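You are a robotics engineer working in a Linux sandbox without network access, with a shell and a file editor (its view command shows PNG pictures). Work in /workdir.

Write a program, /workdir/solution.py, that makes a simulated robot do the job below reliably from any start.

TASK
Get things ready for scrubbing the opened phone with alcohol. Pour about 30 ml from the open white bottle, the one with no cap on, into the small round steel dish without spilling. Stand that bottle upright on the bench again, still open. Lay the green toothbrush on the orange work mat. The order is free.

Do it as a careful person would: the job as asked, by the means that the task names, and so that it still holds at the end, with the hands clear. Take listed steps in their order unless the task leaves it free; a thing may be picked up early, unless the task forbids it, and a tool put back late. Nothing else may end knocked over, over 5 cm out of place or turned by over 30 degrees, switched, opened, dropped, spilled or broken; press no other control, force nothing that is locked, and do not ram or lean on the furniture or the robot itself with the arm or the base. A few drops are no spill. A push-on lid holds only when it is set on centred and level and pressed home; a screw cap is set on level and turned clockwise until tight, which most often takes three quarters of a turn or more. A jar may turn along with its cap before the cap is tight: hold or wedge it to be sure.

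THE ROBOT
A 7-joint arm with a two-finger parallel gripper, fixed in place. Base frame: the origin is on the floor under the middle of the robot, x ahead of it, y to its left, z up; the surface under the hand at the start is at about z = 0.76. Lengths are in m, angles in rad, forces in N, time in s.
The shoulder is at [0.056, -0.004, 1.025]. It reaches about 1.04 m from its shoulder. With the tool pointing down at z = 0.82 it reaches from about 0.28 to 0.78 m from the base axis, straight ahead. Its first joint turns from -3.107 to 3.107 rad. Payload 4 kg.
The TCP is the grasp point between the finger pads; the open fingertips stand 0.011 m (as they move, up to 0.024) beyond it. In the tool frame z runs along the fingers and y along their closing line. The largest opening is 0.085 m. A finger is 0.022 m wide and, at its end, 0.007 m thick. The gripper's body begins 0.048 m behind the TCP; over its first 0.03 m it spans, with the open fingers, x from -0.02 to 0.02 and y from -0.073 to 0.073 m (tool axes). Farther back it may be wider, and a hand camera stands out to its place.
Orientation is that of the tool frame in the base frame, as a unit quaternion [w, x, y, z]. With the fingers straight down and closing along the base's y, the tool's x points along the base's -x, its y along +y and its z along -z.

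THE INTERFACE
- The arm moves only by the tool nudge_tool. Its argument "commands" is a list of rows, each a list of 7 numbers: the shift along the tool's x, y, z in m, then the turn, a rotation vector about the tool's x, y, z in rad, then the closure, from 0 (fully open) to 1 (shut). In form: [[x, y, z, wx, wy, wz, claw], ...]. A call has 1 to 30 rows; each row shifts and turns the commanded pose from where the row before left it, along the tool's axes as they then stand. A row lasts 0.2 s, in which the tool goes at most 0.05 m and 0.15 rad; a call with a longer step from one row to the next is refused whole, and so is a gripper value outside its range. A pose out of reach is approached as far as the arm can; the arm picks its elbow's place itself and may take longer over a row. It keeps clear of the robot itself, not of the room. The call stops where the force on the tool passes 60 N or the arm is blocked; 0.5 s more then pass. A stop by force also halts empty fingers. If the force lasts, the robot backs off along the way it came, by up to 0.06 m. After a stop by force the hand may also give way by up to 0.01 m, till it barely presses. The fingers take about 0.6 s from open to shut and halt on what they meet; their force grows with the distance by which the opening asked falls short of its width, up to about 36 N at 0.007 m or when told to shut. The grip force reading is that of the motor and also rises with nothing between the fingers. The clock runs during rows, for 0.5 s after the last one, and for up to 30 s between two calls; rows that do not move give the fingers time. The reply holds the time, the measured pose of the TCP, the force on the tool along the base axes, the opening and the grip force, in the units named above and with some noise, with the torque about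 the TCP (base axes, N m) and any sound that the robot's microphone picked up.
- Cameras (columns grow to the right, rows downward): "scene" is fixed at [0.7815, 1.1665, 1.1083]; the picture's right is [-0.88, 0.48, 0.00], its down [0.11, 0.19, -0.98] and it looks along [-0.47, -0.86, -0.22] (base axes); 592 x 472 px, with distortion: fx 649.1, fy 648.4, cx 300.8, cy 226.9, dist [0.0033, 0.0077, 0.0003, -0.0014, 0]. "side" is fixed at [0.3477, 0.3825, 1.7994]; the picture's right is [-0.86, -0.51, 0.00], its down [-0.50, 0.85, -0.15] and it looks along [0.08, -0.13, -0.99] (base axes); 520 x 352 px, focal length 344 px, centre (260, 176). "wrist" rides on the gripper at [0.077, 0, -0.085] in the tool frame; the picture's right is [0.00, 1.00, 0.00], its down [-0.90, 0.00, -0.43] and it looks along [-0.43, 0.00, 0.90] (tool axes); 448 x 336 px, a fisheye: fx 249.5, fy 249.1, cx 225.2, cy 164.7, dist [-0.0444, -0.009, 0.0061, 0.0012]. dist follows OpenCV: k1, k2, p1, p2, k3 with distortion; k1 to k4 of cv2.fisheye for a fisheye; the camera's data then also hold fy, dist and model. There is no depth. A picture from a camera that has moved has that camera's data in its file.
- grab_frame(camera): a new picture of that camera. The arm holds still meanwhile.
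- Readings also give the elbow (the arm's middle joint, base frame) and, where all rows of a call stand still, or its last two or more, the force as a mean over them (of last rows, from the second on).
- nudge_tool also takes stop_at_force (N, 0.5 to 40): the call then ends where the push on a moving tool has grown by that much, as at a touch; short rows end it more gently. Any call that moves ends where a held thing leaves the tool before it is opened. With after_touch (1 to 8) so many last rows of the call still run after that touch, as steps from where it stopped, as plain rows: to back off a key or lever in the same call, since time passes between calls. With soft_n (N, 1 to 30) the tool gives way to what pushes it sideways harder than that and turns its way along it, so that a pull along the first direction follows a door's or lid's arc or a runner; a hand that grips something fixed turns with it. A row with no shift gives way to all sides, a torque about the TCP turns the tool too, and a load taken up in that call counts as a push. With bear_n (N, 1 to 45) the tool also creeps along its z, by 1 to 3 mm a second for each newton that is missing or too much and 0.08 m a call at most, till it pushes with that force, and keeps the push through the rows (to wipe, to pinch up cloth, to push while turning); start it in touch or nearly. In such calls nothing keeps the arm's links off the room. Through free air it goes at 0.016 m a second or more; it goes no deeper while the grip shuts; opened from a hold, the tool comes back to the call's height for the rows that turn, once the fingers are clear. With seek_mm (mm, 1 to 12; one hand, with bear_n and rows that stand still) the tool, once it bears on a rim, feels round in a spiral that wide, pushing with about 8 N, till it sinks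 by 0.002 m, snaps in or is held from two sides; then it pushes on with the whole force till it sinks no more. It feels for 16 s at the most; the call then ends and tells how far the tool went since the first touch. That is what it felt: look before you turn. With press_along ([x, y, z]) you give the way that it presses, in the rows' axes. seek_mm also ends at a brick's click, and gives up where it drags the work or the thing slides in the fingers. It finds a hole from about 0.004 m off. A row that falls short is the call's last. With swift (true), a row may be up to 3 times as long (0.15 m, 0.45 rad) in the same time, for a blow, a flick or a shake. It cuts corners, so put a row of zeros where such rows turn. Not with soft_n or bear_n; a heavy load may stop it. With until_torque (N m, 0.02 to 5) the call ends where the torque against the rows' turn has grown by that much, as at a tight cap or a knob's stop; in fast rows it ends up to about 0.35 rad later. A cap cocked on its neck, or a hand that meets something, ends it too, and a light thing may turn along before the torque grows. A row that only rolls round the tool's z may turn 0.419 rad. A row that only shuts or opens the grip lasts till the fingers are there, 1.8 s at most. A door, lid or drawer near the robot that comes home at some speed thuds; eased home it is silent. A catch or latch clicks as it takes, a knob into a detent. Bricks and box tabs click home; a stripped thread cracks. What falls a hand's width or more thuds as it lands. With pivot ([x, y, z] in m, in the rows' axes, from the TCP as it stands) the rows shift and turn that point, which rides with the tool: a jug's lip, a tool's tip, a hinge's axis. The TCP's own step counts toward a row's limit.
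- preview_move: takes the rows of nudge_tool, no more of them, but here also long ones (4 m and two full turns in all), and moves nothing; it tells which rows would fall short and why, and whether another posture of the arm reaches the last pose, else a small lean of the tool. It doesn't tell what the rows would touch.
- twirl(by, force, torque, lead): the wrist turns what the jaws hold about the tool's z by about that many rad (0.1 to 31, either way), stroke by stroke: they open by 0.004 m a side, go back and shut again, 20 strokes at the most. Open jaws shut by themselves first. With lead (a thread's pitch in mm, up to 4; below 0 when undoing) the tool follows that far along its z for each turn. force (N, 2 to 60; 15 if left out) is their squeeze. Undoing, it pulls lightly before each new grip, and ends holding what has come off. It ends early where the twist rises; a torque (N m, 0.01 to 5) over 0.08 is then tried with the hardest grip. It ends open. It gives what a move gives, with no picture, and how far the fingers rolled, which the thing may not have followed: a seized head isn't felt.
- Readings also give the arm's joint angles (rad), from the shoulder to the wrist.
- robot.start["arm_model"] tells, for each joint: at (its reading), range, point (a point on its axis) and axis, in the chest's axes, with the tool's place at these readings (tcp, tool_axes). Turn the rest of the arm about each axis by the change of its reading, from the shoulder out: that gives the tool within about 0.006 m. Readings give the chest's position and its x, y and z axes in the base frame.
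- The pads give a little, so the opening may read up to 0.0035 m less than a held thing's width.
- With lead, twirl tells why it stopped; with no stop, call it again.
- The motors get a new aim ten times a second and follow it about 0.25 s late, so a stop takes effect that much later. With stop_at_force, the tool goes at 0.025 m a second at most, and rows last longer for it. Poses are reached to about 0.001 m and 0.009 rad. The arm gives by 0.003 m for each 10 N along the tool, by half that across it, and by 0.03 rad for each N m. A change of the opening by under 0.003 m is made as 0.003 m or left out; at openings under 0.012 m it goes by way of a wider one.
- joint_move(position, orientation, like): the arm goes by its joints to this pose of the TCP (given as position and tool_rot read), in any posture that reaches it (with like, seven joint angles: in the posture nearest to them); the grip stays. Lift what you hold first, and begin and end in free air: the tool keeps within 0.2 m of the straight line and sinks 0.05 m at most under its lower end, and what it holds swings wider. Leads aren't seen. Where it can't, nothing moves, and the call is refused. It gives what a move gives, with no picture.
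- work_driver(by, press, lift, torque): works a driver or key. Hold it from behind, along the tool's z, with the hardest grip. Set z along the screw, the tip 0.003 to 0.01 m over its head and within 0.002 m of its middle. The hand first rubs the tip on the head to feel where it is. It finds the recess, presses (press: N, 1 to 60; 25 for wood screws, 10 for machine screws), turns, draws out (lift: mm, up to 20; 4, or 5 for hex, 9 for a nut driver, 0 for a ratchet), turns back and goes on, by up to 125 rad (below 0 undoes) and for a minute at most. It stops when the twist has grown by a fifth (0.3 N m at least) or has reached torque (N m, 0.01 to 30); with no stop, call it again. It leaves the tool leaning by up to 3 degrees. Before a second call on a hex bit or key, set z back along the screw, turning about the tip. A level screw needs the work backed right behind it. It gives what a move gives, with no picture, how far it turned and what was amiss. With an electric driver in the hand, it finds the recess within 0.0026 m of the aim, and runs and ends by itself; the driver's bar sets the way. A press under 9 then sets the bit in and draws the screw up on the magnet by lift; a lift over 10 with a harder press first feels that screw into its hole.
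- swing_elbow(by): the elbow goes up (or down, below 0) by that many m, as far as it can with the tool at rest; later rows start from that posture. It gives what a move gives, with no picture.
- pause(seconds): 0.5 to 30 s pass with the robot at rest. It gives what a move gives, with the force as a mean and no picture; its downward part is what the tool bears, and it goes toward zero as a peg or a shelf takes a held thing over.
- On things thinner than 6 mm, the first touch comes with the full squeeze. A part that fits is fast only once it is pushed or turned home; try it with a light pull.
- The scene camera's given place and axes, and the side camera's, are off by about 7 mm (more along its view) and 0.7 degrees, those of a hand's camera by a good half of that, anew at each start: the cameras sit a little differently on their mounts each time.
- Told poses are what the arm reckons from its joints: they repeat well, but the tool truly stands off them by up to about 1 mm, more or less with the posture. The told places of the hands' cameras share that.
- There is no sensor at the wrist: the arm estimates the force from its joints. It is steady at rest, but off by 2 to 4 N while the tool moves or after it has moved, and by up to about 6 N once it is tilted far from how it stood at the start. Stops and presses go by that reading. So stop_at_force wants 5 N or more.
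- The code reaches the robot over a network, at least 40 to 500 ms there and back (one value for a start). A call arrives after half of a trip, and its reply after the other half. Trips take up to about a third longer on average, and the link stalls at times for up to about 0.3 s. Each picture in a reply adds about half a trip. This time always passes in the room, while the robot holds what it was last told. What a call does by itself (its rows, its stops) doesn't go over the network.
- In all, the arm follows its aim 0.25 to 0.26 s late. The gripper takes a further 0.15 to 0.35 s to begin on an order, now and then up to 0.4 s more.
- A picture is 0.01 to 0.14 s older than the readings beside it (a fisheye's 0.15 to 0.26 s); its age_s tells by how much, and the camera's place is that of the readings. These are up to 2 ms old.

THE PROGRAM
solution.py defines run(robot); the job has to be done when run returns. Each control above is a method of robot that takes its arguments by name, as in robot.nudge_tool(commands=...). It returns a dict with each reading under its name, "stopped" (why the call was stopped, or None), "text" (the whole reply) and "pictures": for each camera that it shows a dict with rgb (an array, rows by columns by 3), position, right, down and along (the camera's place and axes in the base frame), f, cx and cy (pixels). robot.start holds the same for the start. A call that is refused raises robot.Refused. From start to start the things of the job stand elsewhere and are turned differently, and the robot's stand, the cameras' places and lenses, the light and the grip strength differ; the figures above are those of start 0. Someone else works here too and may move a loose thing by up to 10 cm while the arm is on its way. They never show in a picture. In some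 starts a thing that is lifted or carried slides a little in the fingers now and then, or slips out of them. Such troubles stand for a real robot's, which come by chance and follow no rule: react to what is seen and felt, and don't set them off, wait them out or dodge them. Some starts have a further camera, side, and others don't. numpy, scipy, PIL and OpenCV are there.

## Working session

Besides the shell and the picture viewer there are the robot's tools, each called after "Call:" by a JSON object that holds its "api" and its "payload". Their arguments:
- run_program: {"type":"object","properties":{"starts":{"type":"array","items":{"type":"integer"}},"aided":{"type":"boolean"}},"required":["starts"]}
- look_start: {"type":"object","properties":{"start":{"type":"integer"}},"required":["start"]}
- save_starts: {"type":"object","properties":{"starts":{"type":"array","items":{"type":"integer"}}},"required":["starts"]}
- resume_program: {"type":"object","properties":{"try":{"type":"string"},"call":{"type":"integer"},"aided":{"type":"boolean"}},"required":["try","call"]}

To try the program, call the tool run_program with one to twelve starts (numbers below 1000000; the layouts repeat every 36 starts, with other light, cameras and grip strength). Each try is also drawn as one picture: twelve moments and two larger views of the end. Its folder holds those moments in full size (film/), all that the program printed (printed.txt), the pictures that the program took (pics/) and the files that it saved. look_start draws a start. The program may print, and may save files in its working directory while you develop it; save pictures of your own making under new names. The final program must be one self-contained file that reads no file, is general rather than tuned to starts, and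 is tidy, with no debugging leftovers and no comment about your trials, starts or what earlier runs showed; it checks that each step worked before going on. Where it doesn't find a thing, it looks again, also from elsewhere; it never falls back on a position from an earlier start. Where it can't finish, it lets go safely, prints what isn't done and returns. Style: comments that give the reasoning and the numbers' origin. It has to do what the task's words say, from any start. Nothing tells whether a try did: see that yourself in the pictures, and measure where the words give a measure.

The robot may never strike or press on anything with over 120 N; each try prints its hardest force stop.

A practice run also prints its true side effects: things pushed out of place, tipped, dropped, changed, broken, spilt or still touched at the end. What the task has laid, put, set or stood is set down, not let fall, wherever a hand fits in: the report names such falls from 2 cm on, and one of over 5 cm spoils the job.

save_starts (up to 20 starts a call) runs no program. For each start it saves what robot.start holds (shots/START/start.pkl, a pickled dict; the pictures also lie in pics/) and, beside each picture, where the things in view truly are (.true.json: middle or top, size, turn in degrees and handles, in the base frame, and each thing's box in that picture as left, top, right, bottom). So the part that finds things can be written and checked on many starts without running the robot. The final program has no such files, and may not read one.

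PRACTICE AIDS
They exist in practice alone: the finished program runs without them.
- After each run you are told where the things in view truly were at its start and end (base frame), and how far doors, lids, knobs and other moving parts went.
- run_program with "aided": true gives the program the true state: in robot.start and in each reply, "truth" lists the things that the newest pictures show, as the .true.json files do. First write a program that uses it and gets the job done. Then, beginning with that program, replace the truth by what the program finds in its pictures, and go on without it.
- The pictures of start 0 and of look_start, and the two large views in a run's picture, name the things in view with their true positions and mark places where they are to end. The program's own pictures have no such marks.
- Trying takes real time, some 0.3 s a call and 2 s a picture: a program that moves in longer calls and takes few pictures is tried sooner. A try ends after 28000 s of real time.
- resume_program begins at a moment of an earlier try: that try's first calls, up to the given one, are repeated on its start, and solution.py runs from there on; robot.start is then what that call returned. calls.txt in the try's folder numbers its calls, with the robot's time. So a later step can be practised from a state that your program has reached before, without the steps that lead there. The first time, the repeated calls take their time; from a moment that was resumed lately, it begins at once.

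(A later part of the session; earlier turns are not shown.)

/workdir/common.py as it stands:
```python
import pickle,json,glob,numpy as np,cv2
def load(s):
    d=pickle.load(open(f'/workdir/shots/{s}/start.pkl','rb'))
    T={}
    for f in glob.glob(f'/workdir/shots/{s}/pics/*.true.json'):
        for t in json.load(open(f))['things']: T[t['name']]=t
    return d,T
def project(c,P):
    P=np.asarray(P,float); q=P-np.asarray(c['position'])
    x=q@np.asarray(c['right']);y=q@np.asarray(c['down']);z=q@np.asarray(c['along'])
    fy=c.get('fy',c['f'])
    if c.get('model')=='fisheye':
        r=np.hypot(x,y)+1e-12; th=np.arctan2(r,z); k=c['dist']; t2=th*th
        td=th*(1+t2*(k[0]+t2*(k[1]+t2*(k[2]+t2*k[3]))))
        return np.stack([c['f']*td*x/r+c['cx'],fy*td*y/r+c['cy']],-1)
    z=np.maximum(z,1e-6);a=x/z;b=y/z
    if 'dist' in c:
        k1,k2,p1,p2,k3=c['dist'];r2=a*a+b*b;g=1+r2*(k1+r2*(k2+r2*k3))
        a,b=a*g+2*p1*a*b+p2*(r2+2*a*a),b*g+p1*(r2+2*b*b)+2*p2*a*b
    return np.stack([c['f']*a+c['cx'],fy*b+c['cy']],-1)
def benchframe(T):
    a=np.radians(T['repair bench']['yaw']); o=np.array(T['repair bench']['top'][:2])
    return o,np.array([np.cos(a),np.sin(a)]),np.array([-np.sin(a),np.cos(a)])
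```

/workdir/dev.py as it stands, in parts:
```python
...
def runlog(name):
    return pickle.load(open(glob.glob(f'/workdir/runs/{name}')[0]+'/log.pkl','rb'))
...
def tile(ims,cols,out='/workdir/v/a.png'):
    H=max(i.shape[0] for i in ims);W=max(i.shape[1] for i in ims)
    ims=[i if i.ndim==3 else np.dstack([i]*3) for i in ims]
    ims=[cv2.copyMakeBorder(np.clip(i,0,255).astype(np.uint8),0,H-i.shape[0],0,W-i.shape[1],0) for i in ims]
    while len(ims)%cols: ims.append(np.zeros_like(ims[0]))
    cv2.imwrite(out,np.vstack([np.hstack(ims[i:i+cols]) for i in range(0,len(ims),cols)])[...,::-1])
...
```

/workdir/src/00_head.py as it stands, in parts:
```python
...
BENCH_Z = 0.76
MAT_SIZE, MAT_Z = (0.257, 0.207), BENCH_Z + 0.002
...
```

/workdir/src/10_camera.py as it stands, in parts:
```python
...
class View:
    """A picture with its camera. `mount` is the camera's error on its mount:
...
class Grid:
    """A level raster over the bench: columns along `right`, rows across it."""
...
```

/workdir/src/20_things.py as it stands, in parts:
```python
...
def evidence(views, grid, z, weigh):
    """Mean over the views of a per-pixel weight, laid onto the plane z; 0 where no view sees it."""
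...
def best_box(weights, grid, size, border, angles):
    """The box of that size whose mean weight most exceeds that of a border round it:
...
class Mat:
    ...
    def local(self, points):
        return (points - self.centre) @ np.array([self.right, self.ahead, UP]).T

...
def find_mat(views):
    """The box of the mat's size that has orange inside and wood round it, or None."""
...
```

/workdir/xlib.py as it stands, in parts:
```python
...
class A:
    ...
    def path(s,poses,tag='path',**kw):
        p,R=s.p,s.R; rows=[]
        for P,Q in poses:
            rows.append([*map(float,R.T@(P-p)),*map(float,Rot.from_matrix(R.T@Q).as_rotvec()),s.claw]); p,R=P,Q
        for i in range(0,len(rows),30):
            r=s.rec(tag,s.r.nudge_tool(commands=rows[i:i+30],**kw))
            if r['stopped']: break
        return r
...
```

View /workdir/runs/016_start46/film.png

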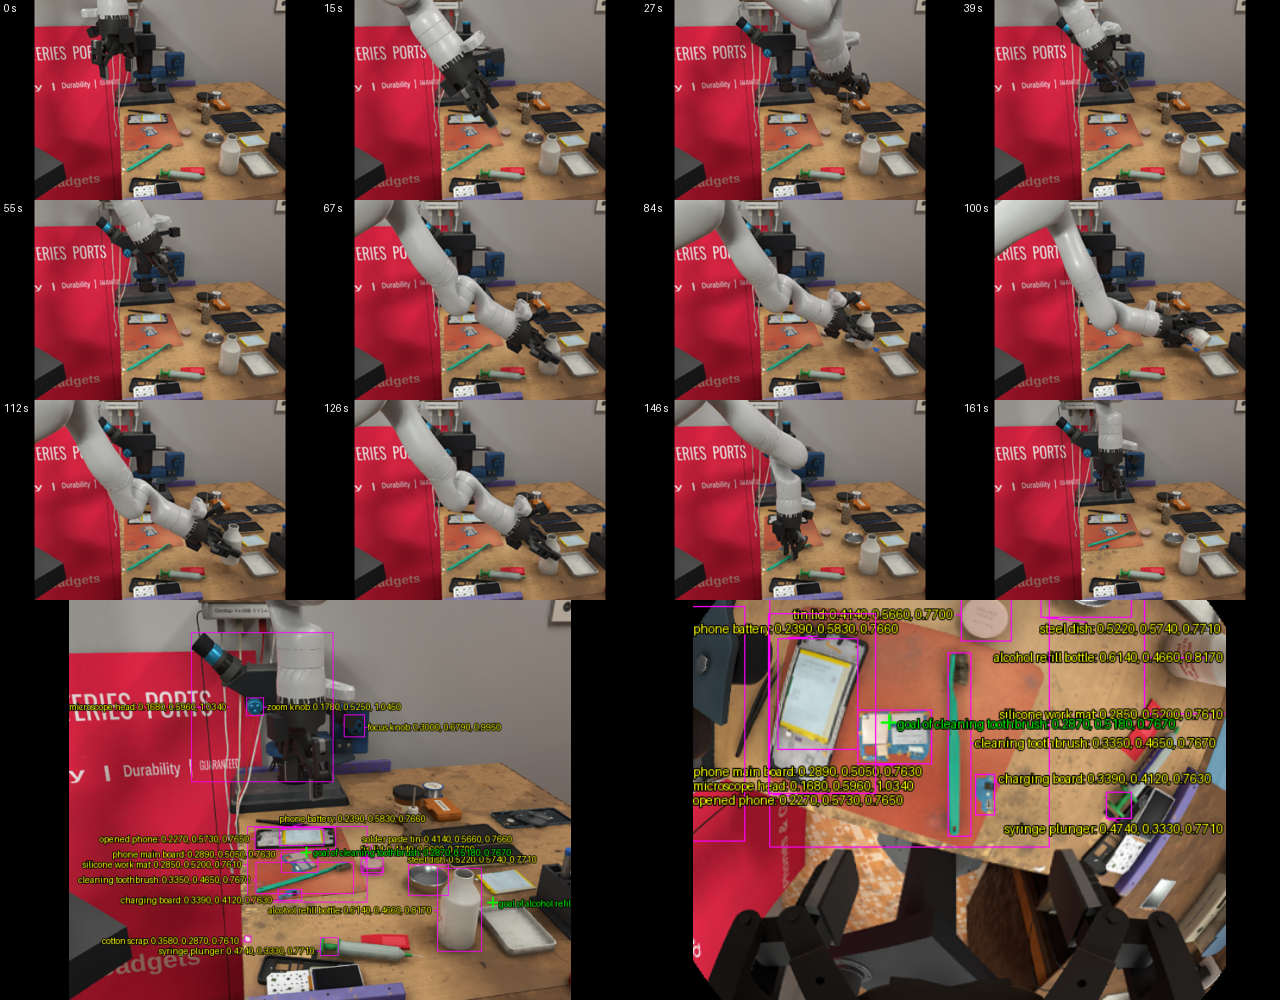

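Call:
{"api": "run_program", "payload": {"starts": [43,51,57,62,68,74,60,58]}}

```text
start 43: the program ran to its end; ended at 148 s after 91 calls; force stops 0; side effects: none; picture: runs/017_start43/film.png
truly, at the start (base frame, m): alcohol refill bottle middle [0.584, -0.359, 0.817], turned 49.0 degrees; steel dish middle [0.545, -0.474, 0.771], turned -135.0 degrees; repair bench top [0.501, -0.63, 0.76], turned -135.0 degrees; cleaning toothbrush middle [0.336, -0.409, 0.766], turned 161.0 degrees; silicone work mat middle [0.449, -0.285, 0.761], turned -137.0 degrees; zoom knob middle [0.455, -0.177, 1.045], turned to 0.0 degrees (shut 0.0, open 270.0); microscope head middle [0.525, -0.168, 1.034], slid to -0.0003 (shut -0.02, open 0.02); charging board middle [0.341, -0.338, 0.763], turned 153.0 degrees; cotton scrap middle [0.216, -0.358, 0.761]; syringe plunger middle [0.263, -0.473, 0.771], slid to 0.0 (shut 0.0, open 0.019); foam gasket middle [0.248, -0.461, 0.76], turned -154.0 degrees; focus knob middle [0.608, -0.299, 0.995], turned to -2.5 degrees (shut -180.0, open 180.0); button phone housing middle [0.211, -0.476, 0.763], turned -152.0 degrees; flux syringe middle [0.296, -0.54, 0.77], turned -63.0 degrees; button phone board middle [0.202, -0.495, 0.768], turned -141.0 degrees; phone main board middle [0.435, -0.289, 0.763], turned -118.0 degrees
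truly, at the end (base frame, m): alcohol refill bottle middle [0.584, -0.359, 0.817], turned 50.0 degrees; steel dish middle [0.545, -0.474, 0.771], turned -135.0 degrees; repair bench top [0.501, -0.63, 0.76], turned -135.0 degrees; cleaning toothbrush middle [0.394, -0.337, 0.767], turned 153.0 degrees; silicone work mat middle [0.449, -0.285, 0.761], turned -137.0 degrees; charging board middle [0.341, -0.338, 0.763], turned 153.0 degrees; phone main board middle [0.435, -0.289, 0.763], turned -118.0 degrees; zoom knob middle [0.455, -0.177, 1.045], turned to 0.0 degrees (shut 0.0, open 270.0); tin lid middle [0.496, -0.414, 0.77], turned -135.0 degrees; focus knob middle [0.608, -0.299, 0.995], turned to -2.5 degrees (shut -180.0, open 180.0); solder paste tin middle [0.496, -0.414, 0.766], turned -135.0 degrees; microscope head middle [0.525, -0.168, 1.034], slid to -0.0003 (shut -0.02, open 0.02); phone battery middle [0.513, -0.239, 0.766], turned -141.0 degrees; opened phone middle [0.503, -0.227, 0.765], turned -141.0 degrees; cotton scrap middle [0.216, -0.358, 0.761]; syringe plunger middle [0.263, -0.473, 0.771], slid to 0.0 (shut 0.0, open 0.019)
truly, parts that move: zoom knob turns from 0 (shut) to 270 (open) degrees: 0 at the start, 0 to 0 on the way, 0 at the end; microscope head slides from -20 (shut) to 20 (open) mm: -0.3 at the start, -0.3 to -0.3 on the way, -0.3 at the end; syringe plunger slides from 0 (shut) to 19 (open) mm: 0 at the start, 0 to 0 on the way, 0 at the end; focus knob turns from -180 (shut) to 180 (open) degrees: -2.5 at the start, -2.5 to -2.5 on the way, -2.5 at the end; heating plate dial turns from 0 (shut) to 180 (open) degrees: 0 at the start, 0 to 0 on the way, 0 at the end; heating plate button slides from 0 (shut) to 2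 (open) mm: -0 at the start, -0 to -0 on the way, -0 at the end; bottle side slides from 0 (shut) to 5 (open) mm: -0 at the start, -0 to -0 on the way, -0 at the end; microscope boom turns from 0 (shut) to 40 (open) degrees: -0 at the start, -0 to -0 on the way, -0 at the end
Poured 27 ml into the dish; the bottle stands on the bench again.
The toothbrush lies on the mat.

start 51: the program ran to its end; ended at 168 s after 94 calls; force stops 0; side effects: none; picture: runs/017_start51/film.png
truly, at the start (base frame, m): alcohol refill bottle middle [0.679, 0.265, 0.817], turned 148.0 degrees; steel dish middle [0.359, 0.511, 0.771], turned -37.0 degrees; repair bench top [0.63, 0.431, 0.76], turned -45.0 degrees; cleaning toothbrush middle [0.409, 0.266, 0.766], turned -109.0 degrees; silicone work mat middle [0.285, 0.378, 0.761], turned -47.0 degrees; focus knob middle [0.299, 0.538, 0.995], turned to -2.5 degrees (shut -180.0, open 180.0); zoom knob middle [0.177, 0.384, 1.045], turned to 0.0 degrees (shut 0.0, open 270.0); microscope head middle [0.168, 0.455, 1.034], slid to -0.0003 (shut -0.02, open 0.02); spout cap middle [0.435, 0.548, 0.867], turned -45.0 degrees; tin lid middle [0.414, 0.425, 0.77], turned -45.0 degrees; solder paste tin middle [0.414, 0.425, 0.766], turned -45.0 degrees; charging board middle [0.338, 0.27, 0.763], turned -117.0 degrees; plastic opening wedge middle [0.531, 0.258, 0.762], turned -57.0 degrees; syringe plunger middle [0.473, 0.192, 0.771], slid to 0.0 (shut 0.0, open 0.019); flux syringe middle [0.54, 0.226, 0.77], turned 27.0 degrees; phone main board middle [0.289, 0.364, 0.763], turned -28.0 degrees
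truly, at the end (base frame, m): alcohol refill bottle middle [0.68, 0.267, 0.817], turned 148.0 degrees; steel dish middle [0.359, 0.511, 0.771], turned -37.0 degrees; repair bench top [0.63, 0.431, 0.76], turned -45.0 degrees; cleaning toothbrush middle [0.335, 0.322, 0.767], turned -117.0 degrees; silicone work mat middle [0.285, 0.378, 0.761], turned -47.0 degrees; charging board middle [0.338, 0.27, 0.763], turned -117.0 degrees; phone main board middle [0.289, 0.364, 0.763], turned -28.0 degrees; zoom knob middle [0.177, 0.384, 1.045], turned to 0.0 degrees (shut 0.0, open 270.0); tin lid middle [0.414, 0.425, 0.77], turned -45.0 degrees; focus knob middle [0.299, 0.538, 0.995], turned to -2.5 degrees (shut -180.0, open 180.0); solder paste tin middle [0.414, 0.425, 0.766], turned -45.0 degrees; microscope head middle [0.168, 0.455, 1.034], slid to -0.0003 (shut -0.02, open 0.02); phone battery middle [0.239, 0.442, 0.766], turned -51.0 degrees; opened phone middle [0.227, 0.432, 0.765], turned -51.0 degrees; syringe plunger middle [0.473, 0.192, 0.771], slid to 0.0 (shut 0.0, open 0.019); spout cap middle [0.435, 0.548, 0.867], turned -45.0 degrees
truly, parts that move: focus knob turns from -180 (shut) to 180 (open) degrees: -2.5 at the start, -2.5 to -2.5 on the way, -2.5 at the end; zoom knob turns from 0 (shut) to 270 (open) degrees: 0 at the start, 0 to 0 on the way, 0 at the end; microscope head slides from -20 (shut) to 20 (open) mm: -0.3 at the start, -0.3 to -0.3 on the way, -0.3 at the end; syringe plunger slides from 0 (shut) to 19 (open) mm: 0 at the start, 0 to 0 on the way, 0 at the end; heating plate dial turns from 0 (shut) to 180 (open) degrees: 0 at the start, 0 to 0 on the way, 0 at the end; heating plate button slides from 0 (shut) to 2 (open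) mm: -0 at the start, -0 to -0 on the way, -0 at the end; bottle side slides from 0 (shut) to 5 (open) mm: -0 at the start, -0 to -0 on the way, -0 at the end; tweezers leg turns from 0 (shut) to 5 (open) degrees: -0 at the start, -0 to -0 on the way, -0 at the end
Poured 29 ml into the dish; the bottle stands on the bench again.
The toothbrush lies on the mat.

start 57: the program ran to its end; ended at 157 s after 92 calls; force stops 0; side effects: none; picture: runs/017_start57/film.png
truly, at the start (base frame, m): alcohol refill bottle middle [0.563, 0.432, 0.817], turned -126.0 degrees; steel dish middle [0.383, 0.564, 0.771], turned -134.0 degrees; repair bench top [0.63, 0.502, 0.76], turned -45.0 degrees; cleaning toothbrush middle [0.409, 0.336, 0.766], turned -109.0 degrees; silicone work mat middle [0.285, 0.449, 0.761], turned -47.0 degrees; syringe plunger middle [0.473, 0.263, 0.771], slid to 0.0 (shut 0.0, open 0.019); button phone board middle [0.495, 0.203, 0.768], turned -51.0 degrees; flux syringe middle [0.54, 0.296, 0.77], turned 27.0 degrees; foam gasket middle [0.461, 0.249, 0.76], turned -64.0 degrees; button phone housing middle [0.476, 0.211, 0.763], turned -62.0 degrees; plastic opening wedge middle [0.531, 0.328, 0.762], turned -57.0 degrees; charging board middle [0.338, 0.341, 0.763], turned -117.0 degrees; small display middle [0.526, 0.041, 0.761], turned -44.0 degrees; zoom knob middle [0.177, 0.455, 1.045], turned to 0.0 degrees (shut 0.0, open 270.0); tin lid middle [0.414, 0.496, 0.77], turned -45.0 degrees; bottle cap middle [0.817, 0.329, 0.892], turned -105.0 degrees
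truly, at the end (base frame, m): alcohol refill bottle middle [0.564, 0.433, 0.817], turned -126.0 degrees; steel dish middle [0.383, 0.564, 0.771], turned -134.0 degrees; repair bench top [0.63, 0.502, 0.76], turned -45.0 degrees; cleaning toothbrush middle [0.336, 0.395, 0.767], turned -117.0 degrees; silicone work mat middle [0.285, 0.449, 0.761], turned -47.0 degrees; charging board middle [0.338, 0.341, 0.763], turned -117.0 degrees; phone main board middle [0.288, 0.435, 0.763], turned -28.0 degrees; zoom knob middle [0.177, 0.455, 1.045], turned to 0.0 degrees (shut 0.0, open 270.0); tin lid middle [0.414, 0.496, 0.77], turned -45.0 degrees; focus knob middle [0.299, 0.608, 0.995], turned to -2.5 degrees (shut -180.0, open 180.0); solder paste tin middle [0.414, 0.496, 0.766], turned -45.0 degrees; microscope head middle [0.168, 0.525, 1.034], slid to -0.0003 (shut -0.02, open 0.02); phone battery middle [0.239, 0.513, 0.766], turned -51.0 degrees; opened phone middle [0.227, 0.503, 0.765], turned -51.0 degrees; spout cap middle [0.435, 0.619, 0.867], turned -45.0 degrees; syringe plunger middle [0.473, 0.263, 0.771], slid to 0.0 (shut 0.0, open 0.019)
truly, parts that move: syringe plunger slides from 0 (shut) to 19 (open) mm: 0 at the start, 0 to 0 on the way, 0 at the end; zoom knob turns from 0 (shut) to 270 (open) degrees: 0 at the start, 0 to 0 on the way, 0 at the end; microscope head slides from -20 (shut) to 20 (open) mm: -0.3 at the start, -0.3 to -0.3 on the way, -0.3 at the end; focus knob turns from -180 (shut) to 180 (open) degrees: -2.5 at the start, -2.5 to -2.5 on the way, -2.5 at the end; heating plate dial turns from 0 (shut) to 180 (open) degrees: 0 at the start, 0 to 0 on the way, 0 at the end; heating plate button slides from 0 (shut) to 2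 (open) mm: -0 at the start, -0 to -0 on the way, -0 at the end; bottle side slides from 0 (shut) to 5 (open) mm: -0 at the start, -0 to -0 on the way, -0 at the end; tweezers leg turns from 0 (shut) to 5 (open) degrees: -0 at the start, -0 to -0 on the way, -0 at the end
Poured 29 ml into the dish; the bottle stands on the bench again.
The toothbrush lies on the mat.

start 62: the program ran to its end; ended at 209 s after 118 calls; force stops 0; side effects: none; picture: runs/017_start62/film.png
truly, at the start (base frame, m): alcohol refill bottle middle [0.616, 0.339, 0.817], turned -172.0 degrees; steel dish middle [0.444, 0.436, 0.771], turned -65.0 degrees; repair bench top [0.701, 0.36, 0.76], turned -45.0 degrees; cleaning toothbrush middle [0.48, 0.195, 0.766], turned -109.0 degrees; silicone work mat middle [0.356, 0.307, 0.761], turned -47.0 degrees; cotton scrap middle [0.429, 0.075, 0.761]; button phone housing middle [0.547, 0.07, 0.763], turned -62.0 degrees; button phone board middle [0.566, 0.061, 0.768], turned -51.0 degrees; foam gasket middle [0.532, 0.107, 0.76], turned -64.0 degrees; syringe plunger middle [0.544, 0.121, 0.771], slid to 0.0 (shut 0.0, open 0.019); small display middle [0.596, -0.1, 0.761], turned -44.0 degrees; flux syringe middle [0.611, 0.155, 0.77], turned 27.0 degrees; charging board middle [0.409, 0.2, 0.763], turned -117.0 degrees; plastic opening wedge middle [0.602, 0.187, 0.762], turned -57.0 degrees; zoom knob middle [0.248, 0.313, 1.045], turned to 0.0 degrees (shut 0.0, open 270.0); bath start button middle [0.685, -0.247, 0.81], slid to -0.0 (shut 0.0, open 0.002)
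truly, at the end (base frame, m): alcohol refill bottle middle [0.616, 0.345, 0.817], turned -175.0 degrees; steel dish middle [0.444, 0.436, 0.771], turned -65.0 degrees; repair bench top [0.701, 0.36, 0.76], turned -45.0 degrees; cleaning toothbrush middle [0.407, 0.252, 0.767], turned -117.0 degrees; silicone work mat middle [0.356, 0.307, 0.761], turned -47.0 degrees; charging board middle [0.409, 0.2, 0.763], turned -117.0 degrees; phone main board middle [0.359, 0.293, 0.763], turned -28.0 degrees; zoom knob middle [0.248, 0.313, 1.045], turned to 0.0 degrees (shut 0.0, open 270.0); tin lid middle [0.485, 0.354, 0.77], turned -45.0 degrees; focus knob middle [0.37, 0.467, 0.995], turned to -2.5 degrees (shut -180.0, open 180.0); microscope head middle [0.239, 0.384, 1.034], slid to -0.0003 (shut -0.02, open 0.02); phone battery middle [0.309, 0.371, 0.766], turned -51.0 degrees; opened phone middle [0.298, 0.361, 0.765], turned -51.0 degrees; cotton scrap middle [0.429, 0.075, 0.761]; spout cap middle [0.506, 0.477, 0.867], turned -45.0 degrees; syringe plunger middle [0.544, 0.121, 0.771], slid to 0.0 (shut 0.0, open 0.019)
truly, parts that move: syringe plunger slides from 0 (shut) to 19 (open) mm: 0 at the start, 0 to 0 on the way, 0 at the end; zoom knob turns from 0 (shut) to 270 (open) degrees: 0 at the start, 0 to 0 on the way, 0 at the end; bath start button slides from 0 (shut) to 2 (open) mm: -0 at the start, -0 to -0 on the way, -0 at the end; microscope head slides from -20 (shut) to 20 (open) mm: -0.3 at the start, -0.3 to -0.3 on the way, -0.3 at the end; focus knob turns from -180 (shut) to 180 (open) degrees: -2.5 at the start, -2.5 to -2.5 on the way, -2.5 at the end; heating plate dial turns from 0 (shut) to 180 (open) degrees: 0 at the start, 0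 to 0 on the way, 0 at the end; heating plate button slides from 0 (shut) to 2 (open) mm: -0 at the start, -0 to -0 on the way, -0 at the end; bottle side slides from 0 (shut) to 5 (open) mm: -0 at the start, -0 to -0 on the way, -0 at the end
The bottle has shifted in the fingers; it is set down and taken anew.
Poured 28 ml into the dish; the bottle stands on the bench again.
The toothbrush lies on the mat.

start 68: the program ran to its end; ended at 295 s after 160 calls; force stops 0; side effects: none; picture: runs/017_start68/film.png
truly, at the start (base frame, m): alcohol refill bottle middle [0.525, 0.387, 0.817], turned 49.0 degrees; steel dish middle [0.342, 0.537, 0.771], turned 29.0 degrees; repair bench top [0.595, 0.466, 0.76], turned -45.0 degrees; cleaning toothbrush middle [0.374, 0.301, 0.766], turned -109.0 degrees; silicone work mat middle [0.25, 0.413, 0.761], turned -47.0 degrees; zoom knob middle [0.142, 0.419, 1.045], turned to 0.0 degrees (shut 0.0, open 270.0); microscope head middle [0.133, 0.49, 1.034], slid to -0.0003 (shut -0.02, open 0.02); focus knob middle [0.264, 0.573, 0.995], turned to -2.5 degrees (shut -180.0, open 180.0); charging board middle [0.303, 0.306, 0.763], turned -117.0 degrees; syringe plunger middle [0.438, 0.227, 0.771], slid to 0.0 (shut 0.0, open 0.019); foam gasket middle [0.426, 0.213, 0.76], turned -64.0 degrees; cotton scrap middle [0.323, 0.181, 0.761]; flux syringe middle [0.504, 0.261, 0.77], turned 27.0 degrees; phone main board middle [0.253, 0.399, 0.763], turned -28.0 degrees; tin lid middle [0.379, 0.46, 0.77], turned -45.0 degrees; plastic opening wedge middle [0.496, 0.293, 0.762], turned -57.0 degrees
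truly, at the end (base frame, m): alcohol refill bottle middle [0.526, 0.389, 0.817], turned 51.0 degrees; steel dish middle [0.342, 0.537, 0.771], turned 29.0 degrees; repair bench top [0.595, 0.466, 0.76], turned -45.0 degrees; cleaning toothbrush middle [0.298, 0.361, 0.767], turned -112.0 degrees; silicone work mat middle [0.25, 0.413, 0.761], turned -47.0 degrees; zoom knob middle [0.142, 0.419, 1.045], turned to 0.0 degrees (shut 0.0, open 270.0); charging board middle [0.303, 0.306, 0.763], turned -117.0 degrees; phone main board middle [0.253, 0.399, 0.763], turned -28.0 degrees; tin lid middle [0.379, 0.46, 0.77], turned -45.0 degrees; focus knob middle [0.264, 0.573, 0.995], turned to -2.5 degrees (shut -180.0, open 180.0); solder paste tin middle [0.379, 0.46, 0.766], turned -45.0 degrees; microscope head middle [0.133, 0.49, 1.034], slid to -0.0003 (shut -0.02, open 0.02); phone battery middle [0.203, 0.477, 0.766], turned -51.0 degrees; opened phone middle [0.192, 0.467, 0.765], turned -51.0 degrees; cotton scrap middle [0.323, 0.181, 0.761]; spout cap middle [0.4, 0.583, 0.867], turned -45.0 degrees
truly, parts that move: zoom knob turns from 0 (shut) to 270 (open) degrees: 0 at the start, 0 to 0 on the way, 0 at the end; microscope head slides from -20 (shut) to 20 (open) mm: -0.3 at the start, -0.3 to -0.3 on the way, -0.3 at the end; focus knob turns from -180 (shut) to 180 (open) degrees: -2.5 at the start, -2.5 to -2.5 on the way, -2.5 at the end; syringe plunger slides from 0 (shut) to 19 (open) mm: 0 at the start, 0 to 0 on the way, 0 at the end; heating plate dial turns from 0 (shut) to 180 (open) degrees: 0 at the start, 0 to 0 on the way, 0 at the end; heating plate button slides from 0 (shut) to 2 (open) mm: -0 at the start, -0 to -0 on the way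, -0 at the end; bottle side slides from 0 (shut) to 5 (open) mm: -0 at the start, -0 to -0 on the way, -0 at the end; tweezers leg turns from 0 (shut) to 5 (open) degrees: -0 at the start, -0 to -0 on the way, -0 at the end
The bottle has shifted in the fingers; it is set down and taken anew.
The bottle has shifted in the fingers; it is set down and taken anew.
The bottle has shifted in the fingers; it is set down and taken anew.
Poured 27 ml into the dish; the bottle stands on the bench again.
The toothbrush lies on the mat.

start 74: the program ran to its end; ended at 159 s after 93 calls; force stops 0; side effects: none; picture: runs/017_start74/film.png
truly, at the start (base frame, m): alcohol refill bottle middle [0.568, 0.301, 0.817], turned 33.0 degrees; steel dish middle [0.438, 0.439, 0.771], turned -45.0 degrees; repair bench top [0.595, 0.396, 0.76], turned -45.0 degrees; cleaning toothbrush middle [0.374, 0.23, 0.766], turned -109.0 degrees; silicone work mat middle [0.25, 0.343, 0.761], turned -47.0 degrees; cream usb plug middle [0.013, 0.455, 1.176], turned -45.0 degrees; white usb plug middle [-0.02, 0.436, 1.176], turned -45.0 degrees; red usb plug middle [0.046, 0.488, 1.176], turned -45.0 degrees; white usb plug middle [0.062, 0.503, 1.176], turned -45.0 degrees; zoom knob middle [0.142, 0.349, 1.045], turned to 0.0 degrees (shut 0.0, open 270.0); microscope head middle [0.133, 0.419, 1.034], slid to -0.0003 (shut -0.02, open 0.02); microscope boom middle [0.173, 0.562, 0.987], turned to -0.0 degrees (shut 0.0, open 40.0); focus knob middle [0.264, 0.502, 0.995], turned to -2.5 degrees (shut -180.0, open 180.0); ring light lead middle [0.068, 0.505, 0.916]; short white charging lead middle [-0.028, 0.429, 0.88]; red charging lead middle [0.022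, 0.438, 0.838]
truly, at the end (base frame, m): alcohol refill bottle middle [0.569, 0.302, 0.817], turned 33.0 degrees; steel dish middle [0.438, 0.439, 0.771], turned -45.0 degrees; repair bench top [0.595, 0.396, 0.76], turned -45.0 degrees; cleaning toothbrush middle [0.3, 0.288, 0.767], turned -117.0 degrees; silicone work mat middle [0.25, 0.343, 0.761], turned -47.0 degrees; charging board middle [0.303, 0.235, 0.763], turned -117.0 degrees; phone main board middle [0.253, 0.329, 0.763], turned -28.0 degrees; zoom knob middle [0.142, 0.349, 1.045], turned to 0.0 degrees (shut 0.0, open 270.0); tin lid middle [0.379, 0.39, 0.77], turned -45.0 degrees; focus knob middle [0.264, 0.502, 0.995], turned to -2.5 degrees (shut -180.0, open 180.0); solder paste tin middle [0.379, 0.39, 0.766], turned -45.0 degrees; microscope head middle [0.133, 0.419, 1.034], slid to -0.0003 (shut -0.02, open 0.02); phone battery middle [0.203, 0.407, 0.766], turned -51.0 degrees; opened phone middle [0.192, 0.397, 0.765], turned -51.0 degrees; syringe plunger middle [0.438, 0.157, 0.771], slid to 0.0 (shut 0.0, open 0.019); spout cap middle [0.399, 0.513, 0.867], turned -45.0 degrees
truly, parts that move: zoom knob turns from 0 (shut) to 270 (open) degrees: 0 at the start, 0 to 0 on the way, 0 at the end; microscope head slides from -20 (shut) to 20 (open) mm: -0.3 at the start, -0.3 to -0.3 on the way, -0.3 at the end; microscope boom turns from 0 (shut) to 40 (open) degrees: -0 at the start, -0 to -0 on the way, -0 at the end; focus knob turns from -180 (shut) to 180 (open) degrees: -2.5 at the start, -2.5 to -2.5 on the way, -2.5 at the end; syringe plunger slides from 0 (shut) to 19 (open) mm: 0 at the start, 0 to 0 on the way, 0 at the end; heating plate dial turns from 0 (shut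) to 180 (open) degrees: 0 at the start, 0 to 0 on the way, 0 at the end; bottle side slides from 0 (shut) to 5 (open) mm: -0 at the start, -0 to -0 on the way, -0 at the end
Poured 28 ml into the dish; the bottle stands on the bench again.
The toothbrush lies on the mat.

start 60: the program ran to its end; ended at 146 s after 97 calls; force stops 0; side effects: none; picture: runs/017_start60/film.png
truly, at the start (base frame, m): alcohol refill bottle middle [0.552, 0.319, 0.817], turned 74.0 degrees; steel dish middle [0.462, 0.419, 0.771], turned 44.0 degrees; repair bench top [0.595, 0.396, 0.76], turned -45.0 degrees; cleaning toothbrush middle [0.374, 0.23, 0.766], turned -109.0 degrees; silicone work mat middle [0.25, 0.343, 0.761], turned -47.0 degrees; microscope head middle [0.133, 0.419, 1.034], slid to -0.0003 (shut -0.02, open 0.02); focus knob middle [0.264, 0.502, 0.995], turned to -2.5 degrees (shut -180.0, open 180.0); zoom knob middle [0.142, 0.349, 1.045], turned to 0.0 degrees (shut 0.0, open 270.0); microscope boom middle [0.173, 0.562, 0.987], turned to -0.0 degrees (shut 0.0, open 40.0); white usb plug middle [0.062, 0.503, 1.176], turned -45.0 degrees; red usb plug middle [0.046, 0.488, 1.176], turned -45.0 degrees; spout cap middle [0.399, 0.513, 0.867], turned -45.0 degrees; phone battery middle [0.203, 0.407, 0.766], turned -51.0 degrees; opened phone middle [0.192, 0.397, 0.765], turned -51.0 degrees; phone main board middle [0.253, 0.329, 0.763], turned -28.0 degrees; long white charging lead middle [0.03, 0.442, 0.832]
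truly, at the end (base frame, m): alcohol refill bottle middle [0.553, 0.318, 0.817], turned 74.0 degrees; steel dish middle [0.462, 0.419, 0.771], turned 44.0 degrees; repair bench top [0.595, 0.396, 0.76], turned -45.0 degrees; cleaning toothbrush middle [0.297, 0.289, 0.767], turned -112.0 degrees; silicone work mat middle [0.25, 0.343, 0.761], turned -47.0 degrees; zoom knob middle [0.142, 0.349, 1.045], turned to 0.0 degrees (shut 0.0, open 270.0); phone main board middle [0.253, 0.329, 0.763], turned -28.0 degrees; charging board middle [0.303, 0.235, 0.763], turned -117.0 degrees; tin lid middle [0.379, 0.39, 0.77], turned -45.0 degrees; focus knob middle [0.264, 0.502, 0.995], turned to -2.5 degrees (shut -180.0, open 180.0); solder paste tin middle [0.379, 0.39, 0.766], turned -45.0 degrees; microscope head middle [0.133, 0.419, 1.034], slid to -0.0003 (shut -0.02, open 0.02); phone battery middle [0.203, 0.407, 0.766], turned -51.0 degrees; opened phone middle [0.192, 0.397, 0.765], turned -51.0 degrees; cotton scrap middle [0.323, 0.11, 0.761]; spout cap middle [0.399, 0.513, 0.867], turned -45.0 degrees
truly, parts that move: microscope head slides from -20 (shut) to 20 (open) mm: -0.3 at the start, -0.3 to -0.3 on the way, -0.3 at the end; focus knob turns from -180 (shut) to 180 (open) degrees: -2.5 at the start, -2.5 to -2.5 on the way, -2.5 at the end; zoom knob turns from 0 (shut) to 270 (open) degrees: 0 at the start, 0 to 0 on the way, 0 at the end; microscope boom turns from 0 (shut) to 40 (open) degrees: -0 at the start, -0 to -0 on the way, -0 at the end; syringe plunger slides from 0 (shut) to 19 (open) mm: 0 at the start, 0 to 0 on the way, 0 at the end; heating plate dial turns from 0 (shut) to 180 (open) degrees: 0 at the start, 0 to 0 on the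 way, 0 at the end; heating plate button slides from 0 (shut) to 2 (open) mm: -0 at the start, -0 to -0 on the way, -0 at the end; bottle side slides from 0 (shut) to 5 (open) mm: -0 at the start, -0 to -0 on the way, -0 at the end
Poured 29 ml into the dish; the bottle stands on the bench again.
The toothbrush lies on the mat.

start 58: the program ran to its end; ended at 175 s after 92 calls; force stops 0; side effects: none; picture: runs/017_start58/film.png
truly, at the start (base frame, m): alcohol refill bottle middle [0.74, 0.323, 0.817], turned -133.0 degrees; steel dish middle [0.509, 0.509, 0.771], turned -45.0 degrees; repair bench top [0.665, 0.466, 0.76], turned -45.0 degrees; cleaning toothbrush middle [0.444, 0.301, 0.766], turned -109.0 degrees; silicone work mat middle [0.321, 0.414, 0.761], turned -47.0 degrees; cotton scrap middle [0.394, 0.181, 0.761]; syringe plunger middle [0.509, 0.228, 0.771], slid to 0.0 (shut 0.0, open 0.019); zoom knob middle [0.213, 0.419, 1.045], turned to 0.0 degrees (shut 0.0, open 270.0); foam gasket middle [0.496, 0.213, 0.76], turned -64.0 degrees; button phone housing middle [0.512, 0.176, 0.763], turned -62.0 degrees; charging board middle [0.374, 0.306, 0.763], turned -117.0 degrees; button phone board middle [0.531, 0.167, 0.768], turned -51.0 degrees; flux syringe middle [0.575, 0.261, 0.77], turned 27.0 degrees; plastic opening wedge middle [0.567, 0.293, 0.762], turned -57.0 degrees; microscope head middle [0.203, 0.49, 1.034], slid to -0.0003 (shut -0.02, open 0.02); phone main board middle [0.324, 0.399, 0.763], turned -28.0 degrees
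truly, at the end (base frame, m): alcohol refill bottle middle [0.739, 0.322, 0.817], turned -134.0 degrees; steel dish middle [0.509, 0.509, 0.771], turned -45.0 degrees; repair bench top [0.665, 0.466, 0.76], turned -45.0 degrees; cleaning toothbrush middle [0.369, 0.36, 0.767], turned -113.0 degrees; silicone work mat middle [0.321, 0.414, 0.761], turned -47.0 degrees; charging board middle [0.374, 0.306, 0.763], turned -117.0 degrees; phone main board middle [0.324, 0.399, 0.763], turned -28.0 degrees; zoom knob middle [0.213, 0.419, 1.045], turned to 0.0 degrees (shut 0.0, open 270.0); tin lid middle [0.449, 0.461, 0.77], turned -45.0 degrees; focus knob middle [0.335, 0.573, 0.995], turned to -2.5 degrees (shut -180.0, open 180.0); solder paste tin middle [0.449, 0.461, 0.766], turned -45.0 degrees; microscope head middle [0.203, 0.49, 1.034], slid to -0.0003 (shut -0.02, open 0.02); phone battery middle [0.274, 0.478, 0.766], turned -51.0 degrees; opened phone middle [0.262, 0.467, 0.765], turned -51.0 degrees; cotton scrap middle [0.394, 0.181, 0.761]; spout cap middle [0.47, 0.584, 0.867], turned -45.0 degrees
truly, parts that move: syringe plunger slides from 0 (shut) to 19 (open) mm: 0 at the start, 0 to 0 on the way, 0 at the end; zoom knob turns from 0 (shut) to 270 (open) degrees: 0 at the start, 0 to 0 on the way, 0 at the end; microscope head slides from -20 (shut) to 20 (open) mm: -0.3 at the start, -0.3 to -0.3 on the way, -0.3 at the end; heating plate dial turns from 0 (shut) to 180 (open) degrees: 0 at the start, 0 to 0 on the way, 0 at the end; focus knob turns from -180 (shut) to 180 (open) degrees: -2.5 at the start, -2.5 to -2.5 on the way, -2.5 at the end; bottle side slides from 0 (shut) to 5 (open) mm: -0 at the start, -0 to -0 on the way, -0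 at the end
Poured 27 ml into the dish; the bottle stands on the bench again.
The toothbrush lies on the mat.
```

```bash
cd /workdir; for d in runs/017*; do echo $d; grep -E "plan|top|brush" $d/debug.txt; done; echo; cat runs/017_start68/debug.txt; echo; cat runs/017_start62/debug.txt
```

```text
runs/017_start43
plan 0.0038 [60. 30. 30.] -1 [-1.67   0.878 -1.     1.649 -0.359  0.569  1.527]
top 87.4807
brush 0.0289 (1, 0) [-1.531  0.724 -1.     1.483  0.622  1.275  0.128]
runs/017_start51
plan -0.0026 [ 45. 110.  20.] 1 [-0.465  1.097 -1.     1.106 -0.119  1.072  1.503]
top 87.6888
brush 0.0288 (1, 0) [ 0.019  0.604 -1.     1.67   0.545  1.173  0.08 ]
runs/017_start57
plan 0.0155 [ 75. 110.  20.] 1 [-0.03   1.21  -1.     0.755 -0.054  1.439  1.588]
top 89.7177
brush 0.0289 (1, 0) [ 0.206  0.713 -1.     1.502  0.615  1.265 -0.047]
runs/017_start58
plan 0.0081 [35. 85. 30.] 1 [-0.362  1.096 -1.     1.109 -0.07   0.831  1.304]
top 89.5617
brush 0.029 (1, 0) [ 0.103  0.715 -1.     1.5    0.616  1.267  0.058]
runs/017_start60
plan 0.0207 [40. 20. 30.] -1 [-0.577  0.829 -1.     1.751 -0.447  0.606  1.66 ]
top 88.5732
brush 0.0288 (1, 0) [-0.071  0.479 -1.     1.832  0.456  1.082  0.138]
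runs/017_start62
plan 0.0062 [ 70. 110.  20.] 1 [-0.159  1.233 -1.     0.673 -0.041  1.543  1.623]
top 87.1686
brush 0.0288 (1, 0) [-0.157  0.662 -1.     1.583  0.583  1.221  0.288]
runs/017_start68
plan 0.0085 [ 80. 110.  20.] 1 [-0.13   1.161 -1.     0.915 -0.073  1.457  1.675]
top 86.5963
brush 0.0289 (1, 0) [ 0.126  0.59  -1.     1.69   0.535  1.162 -0.031]
runs/017_start74
plan 0.0197 [55. 40. 30.] -1 [-0.492  0.998 -1.     1.37  -0.203  1.025  1.627]
top 91.7987
brush 0.0287 (1, 0) [-0.071  0.482 -1.     1.829  0.457  1.084  0.138]

plan 0.0085 [ 80. 110.  20.] 1 [-0.13   1.161 -1.     0.915 -0.073  1.457  1.675]
level 0.8754 105.6992
level 0.8753 105.6992
held [0.022 0.649 0.283] 0.0512
held [0.092 0.378 0.294] 0.0512
held [-6.068  0.817 -6.408] 0.0512
held [-6.077  0.773 -5.814] 0.0512
down True [0.256 0.202 6.7  ] [-0.8, 1.7, -1.0]
level 0.8752 105.6992
level 0.8755 106.2059
held [-0.414  1.045  0.735] 0.0512
held [-3.27   0.763 -3.574] 0.0512
held [-3.693  0.812 -3.65 ] 0.0512
down True [-0.254 -0.376  3.6  ] [0.9, 0.7, -1.9]
level 0.8755 105.6992
level 0.8757 106.2059
held [-0.018  0.687 -0.55 ] 0.0512
held [-0.059  0.995 -0.784] 0.0512
held [ 0.362  1.004 -0.671] 0.0512
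held [-2.611  1.28  -4.21 ] 0.0512
held [-9.824  1.162 -7.769] 0.0512
down True [-0.304 -0.324  9.6  ] [0.9, 3.1, -2.6]
level 0.8756 105.6992
level 0.8754 106.7126
held [0.693 0.296 0.129] 0.0512
held [0.27  0.222 0.312] 0.0512
held [0.549 0.136 0.421] 0.0512
held [0.888 1.081 0.176] 0.0512
dishfit 0.8102 [0.003 0.001 0.   ]
top 86.5963
held [0.662 0.41  0.121] 0.0512
down False [-0.059 -0.611 -0.1  ] [0.0, 1.1, 3.0]
level 0.8756 79.3504
level 0.8755 79.3504
brush 0.0289 (1, 0) [ 0.126  0.59  -1.     1.69   0.535  1.162 -0.031]
gap 0.0112
gap 0.0109
gap 0.0109

plan 0.0062 [ 70. 110.  20.] 1 [-0.159  1.233 -1.     0.673 -0.041  1.543  1.623]
level 0.8762 103.6724
level 0.8761 103.1656
held [ 0.605  0.968 -0.089] 0.0512
held [ 0.482  1.102 -0.275] 0.0512
held [ 0.39   1.438 -0.39 ] 0.0512
held [-0.242  1.495 -3.57 ] 0.0512
held [-4.016  1.205 -6.256] 0.0512
down True [ 0.589 -0.302  5.4  ] [0.8, 0.2, 1.8]
level 0.876 103.1656
level 0.876 103.6724
held [ 0.468  0.682 -1.056] 0.0512
held [ 0.382  0.779 -0.687] 0.0512
held [ 0.48   0.843 -0.923] 0.0512
held [ 0.969  1.274 -0.803] 0.0512
dishfit 0.8282 [0.001 0.002 0.   ]
top 87.1686
held [-1.637  1.079 -4.394] 0.0512
down True [-0.504 -0.191  3.1  ] [2.1, -0.7, 1.4]
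level 0.8761 75.8034
level 0.8762 75.8034
brush 0.0288 (1, 0) [-0.157  0.662 -1.     1.583  0.583  1.221  0.288]
gap 0.0109
gap 0.0109
gap 0.0109
```

View /workdir/runs/017_start68/film.png

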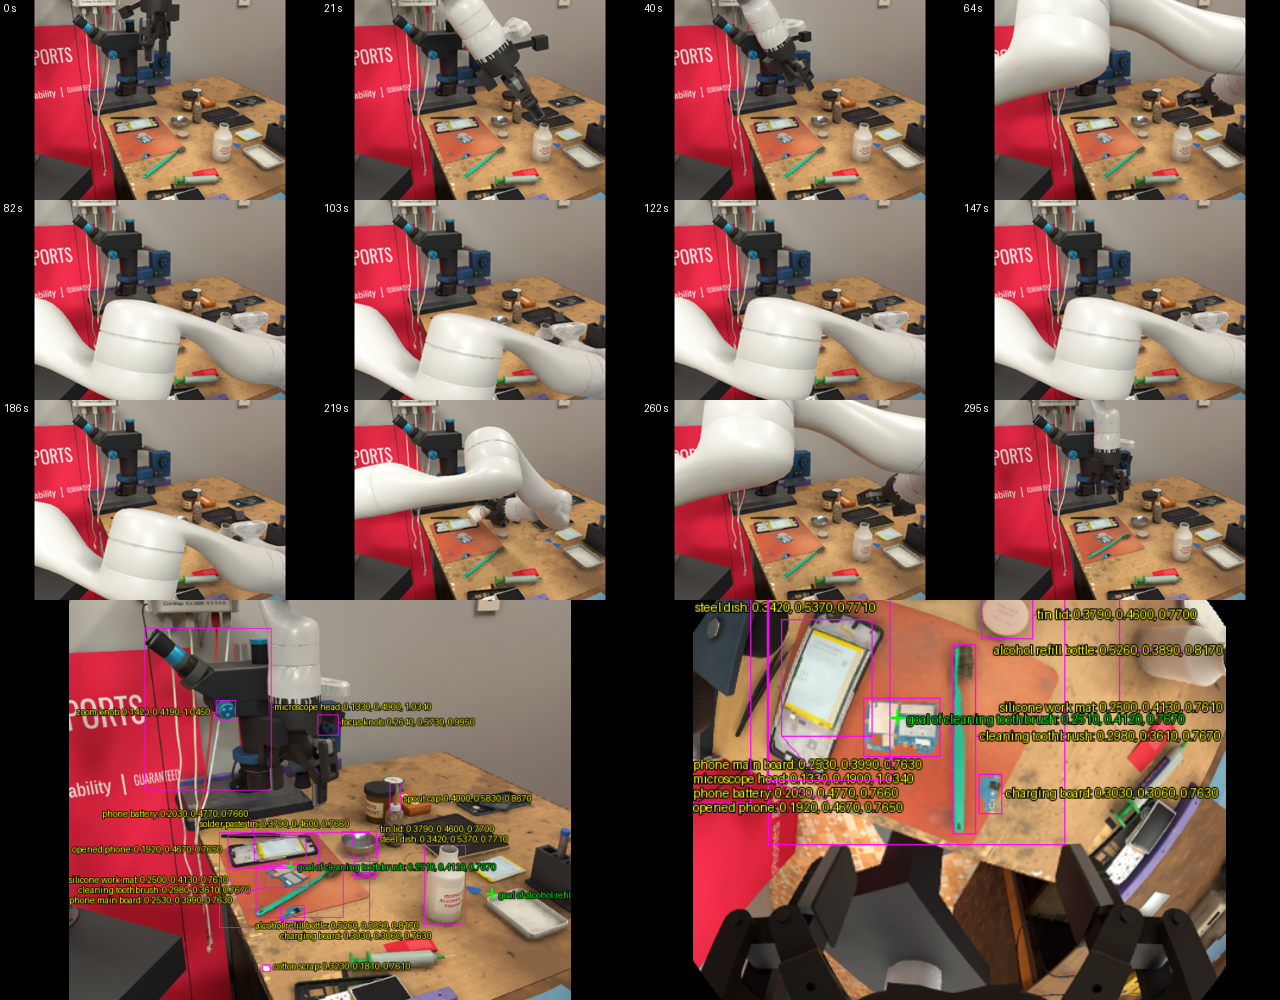

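```bash
cd /workdir; cat > t_moved.py <<'E'
exec(open('dev.py').read())
import os
for d in sorted(glob.glob('runs/01[4-9]*')+glob.glob('runs/0[2-9]*')):
    if not os.path.exists(d+'/log.pkl'): continue
    log=pickle.load(open(d+'/log.pkl','rb'))
    P=log[0][2]['pictures']
    mat=find_mat([View(P['scene']),View(P['wrist'])])
    out=[]
    for n,k,r in log:
        if n=='nudge_tool' and len(k['commands'])==1 and k['commands'][0][6]==1 and not any(k['commands'][0][:6]):
            out.append((mat.local(np.array(r['position']))[:2]).round(3).tolist())
    print(d,out[0],out[-1],len(out), [ (n,r) for n,k,r in log if isinstance(r,str)], set(r.get('sound') for n,k,r in log if isinstance(r,dict)))
E
python t_moved.py; tail -5 runs/017_start68/calls.txt | cut -c1-250
```

```text
runs/014_start0 [0.233, 0.218] [0.157, 0.031] 2 [] {None}
runs/014_start21 [0.205, 0.187] [0.166, 0.008] 3 [] {None}
runs/015_start15 [0.353, 0.203] [0.164, 0.006] 3 [] {None}
runs/015_start22 [0.355, 0.242] [0.166, 0.012] 4 [] {None}
runs/015_start26 [0.145, 0.195] [0.167, -0.003] 2 [] {None}
runs/015_start7 [-0.064, 0.152] [0.148, 0.018] 2 [] {None}
runs/015_start8 [0.123, 0.163] [0.154, 0.023] 2 [] {None}
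runs/016_start46 [0.252, 0.206] [0.159, -0.016] 2 [] {None}
runs/016_start48 [0.328, 0.179] [0.151, 0.005] 2 [] {None}
runs/016_start55 [0.147, 0.198] [0.151, 0.009] 2 [] {None}
runs/016_start59 [0.263, 0.188] [0.155, -0.031] 2 [] {None}
runs/016_start63 [0.271, 0.189] [0.165, 0.011] 2 [] {None}
runs/017_start43 [-0.046, 0.144] [0.166, 0.012] 2 [] {None}
runs/017_start51 [0.357, 0.214] [0.167, 0.016] 2 [] {None}
runs/017_start57 [0.206, 0.175] [0.169, -0.006] 2 [] {None}
runs/017_start58 [0.363, 0.238] [0.162, 0.018] 2 [] {None}
156 288.6 s nudge_tool
157 291.0 s nudge_tool
158 292.9 s nudge_tool
159 294.2 s pause
160 294.6 s grab_frameTraceback (most recent call last):
  File "/workdir/t_moved.py", line 11, in <module>
    out.append((mat.local(np.array(r['position']))[:2]).round(3).tolist())
                ^^^^^^^^^
AttributeError: 'NoneType' object has no attribute 'local'
```

```bash
cd /workdir; cat > t_s60.py <<'E'
exec(open('dev.py').read())
log=runlog('017_start60')
P=log[0][2]['pictures']
G=[r['pictures'] for n,k,r in log if n=='grab_frame'][:2]
tile([P['scene']['rgb'],P['wrist']['rgb'],list(G[0].values())[0]['rgb'],list(G[1].values())[0]['rgb']],2)
def contrast(views):
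    grid = Grid(np.zeros(3), (1.9, 1.9), 0.01)
    c0, centre, _ = best_box(evidence(views, grid, BENCH_Z, orangeness), grid, MAT_SIZE, 0.04, np.radians(range(0, 180, 10)))
    grid = Grid(centre, (0.46, 0.46), 0.003)
    return c0,best_box(evidence(views, grid, BENCH_Z, orangeness), grid, MAT_SIZE, 0.018,np.radians(range(180)))
print(contrast([View(P['scene']),View(P['wrist'])]))
print(contrast([View(P['scene'])]));print(contrast([View(P['wrist'])]))
print(contrast([View(G[0]['scene']),View(G[1]['wrist'])]))
print(P.keys(), log[0][2]['position'])
E
python t_s60.py; cat t_mat2.py | head -40
```

```text
(0.541275009745732, (0.5814837414239135, array([0.2376, 0.3377, 0.76  ]), array([-0.6691,  0.7431,  0.    ])))
(1.0065105627290905, (1.1213943183954274, array([0.2372, 0.3387, 0.76  ]), array([-0.6691,  0.7431,  0.    ])))
(0.25343265966512263, (0.31785935768857604, array([0.4841, 0.1689, 0.76  ]), array([0.0698, 0.9976, 0.    ])))
(0.8202874171547592, (0.897355530144913, array([0.2428, 0.3431, 0.76  ]), array([-0.6947,  0.7193,  0.    ])))
dict_keys(['scene', 'wrist', 'side']) [0.2375, 0.4088, 1.0445]
from dev import *
from common import load
ims=[]
for s in [0,3,8,13,31,4,17,9,14,20,15,38]:
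    d,T=load(s); o,u,v=bframe(T)
    g=Grid(o-.3*v-.2*u,(.6,.5),.002,u)
    V=View(d['pictures']['scene'])
    c,ok=V.sample(g.points()); ims.append((c*ok[...,None])[::-1])
    ims.append(128+120*evidence([V],g,.76,lambda r:is_orange(r)-1.*is_wood(r))[::-1])
tile(ims,6)
```

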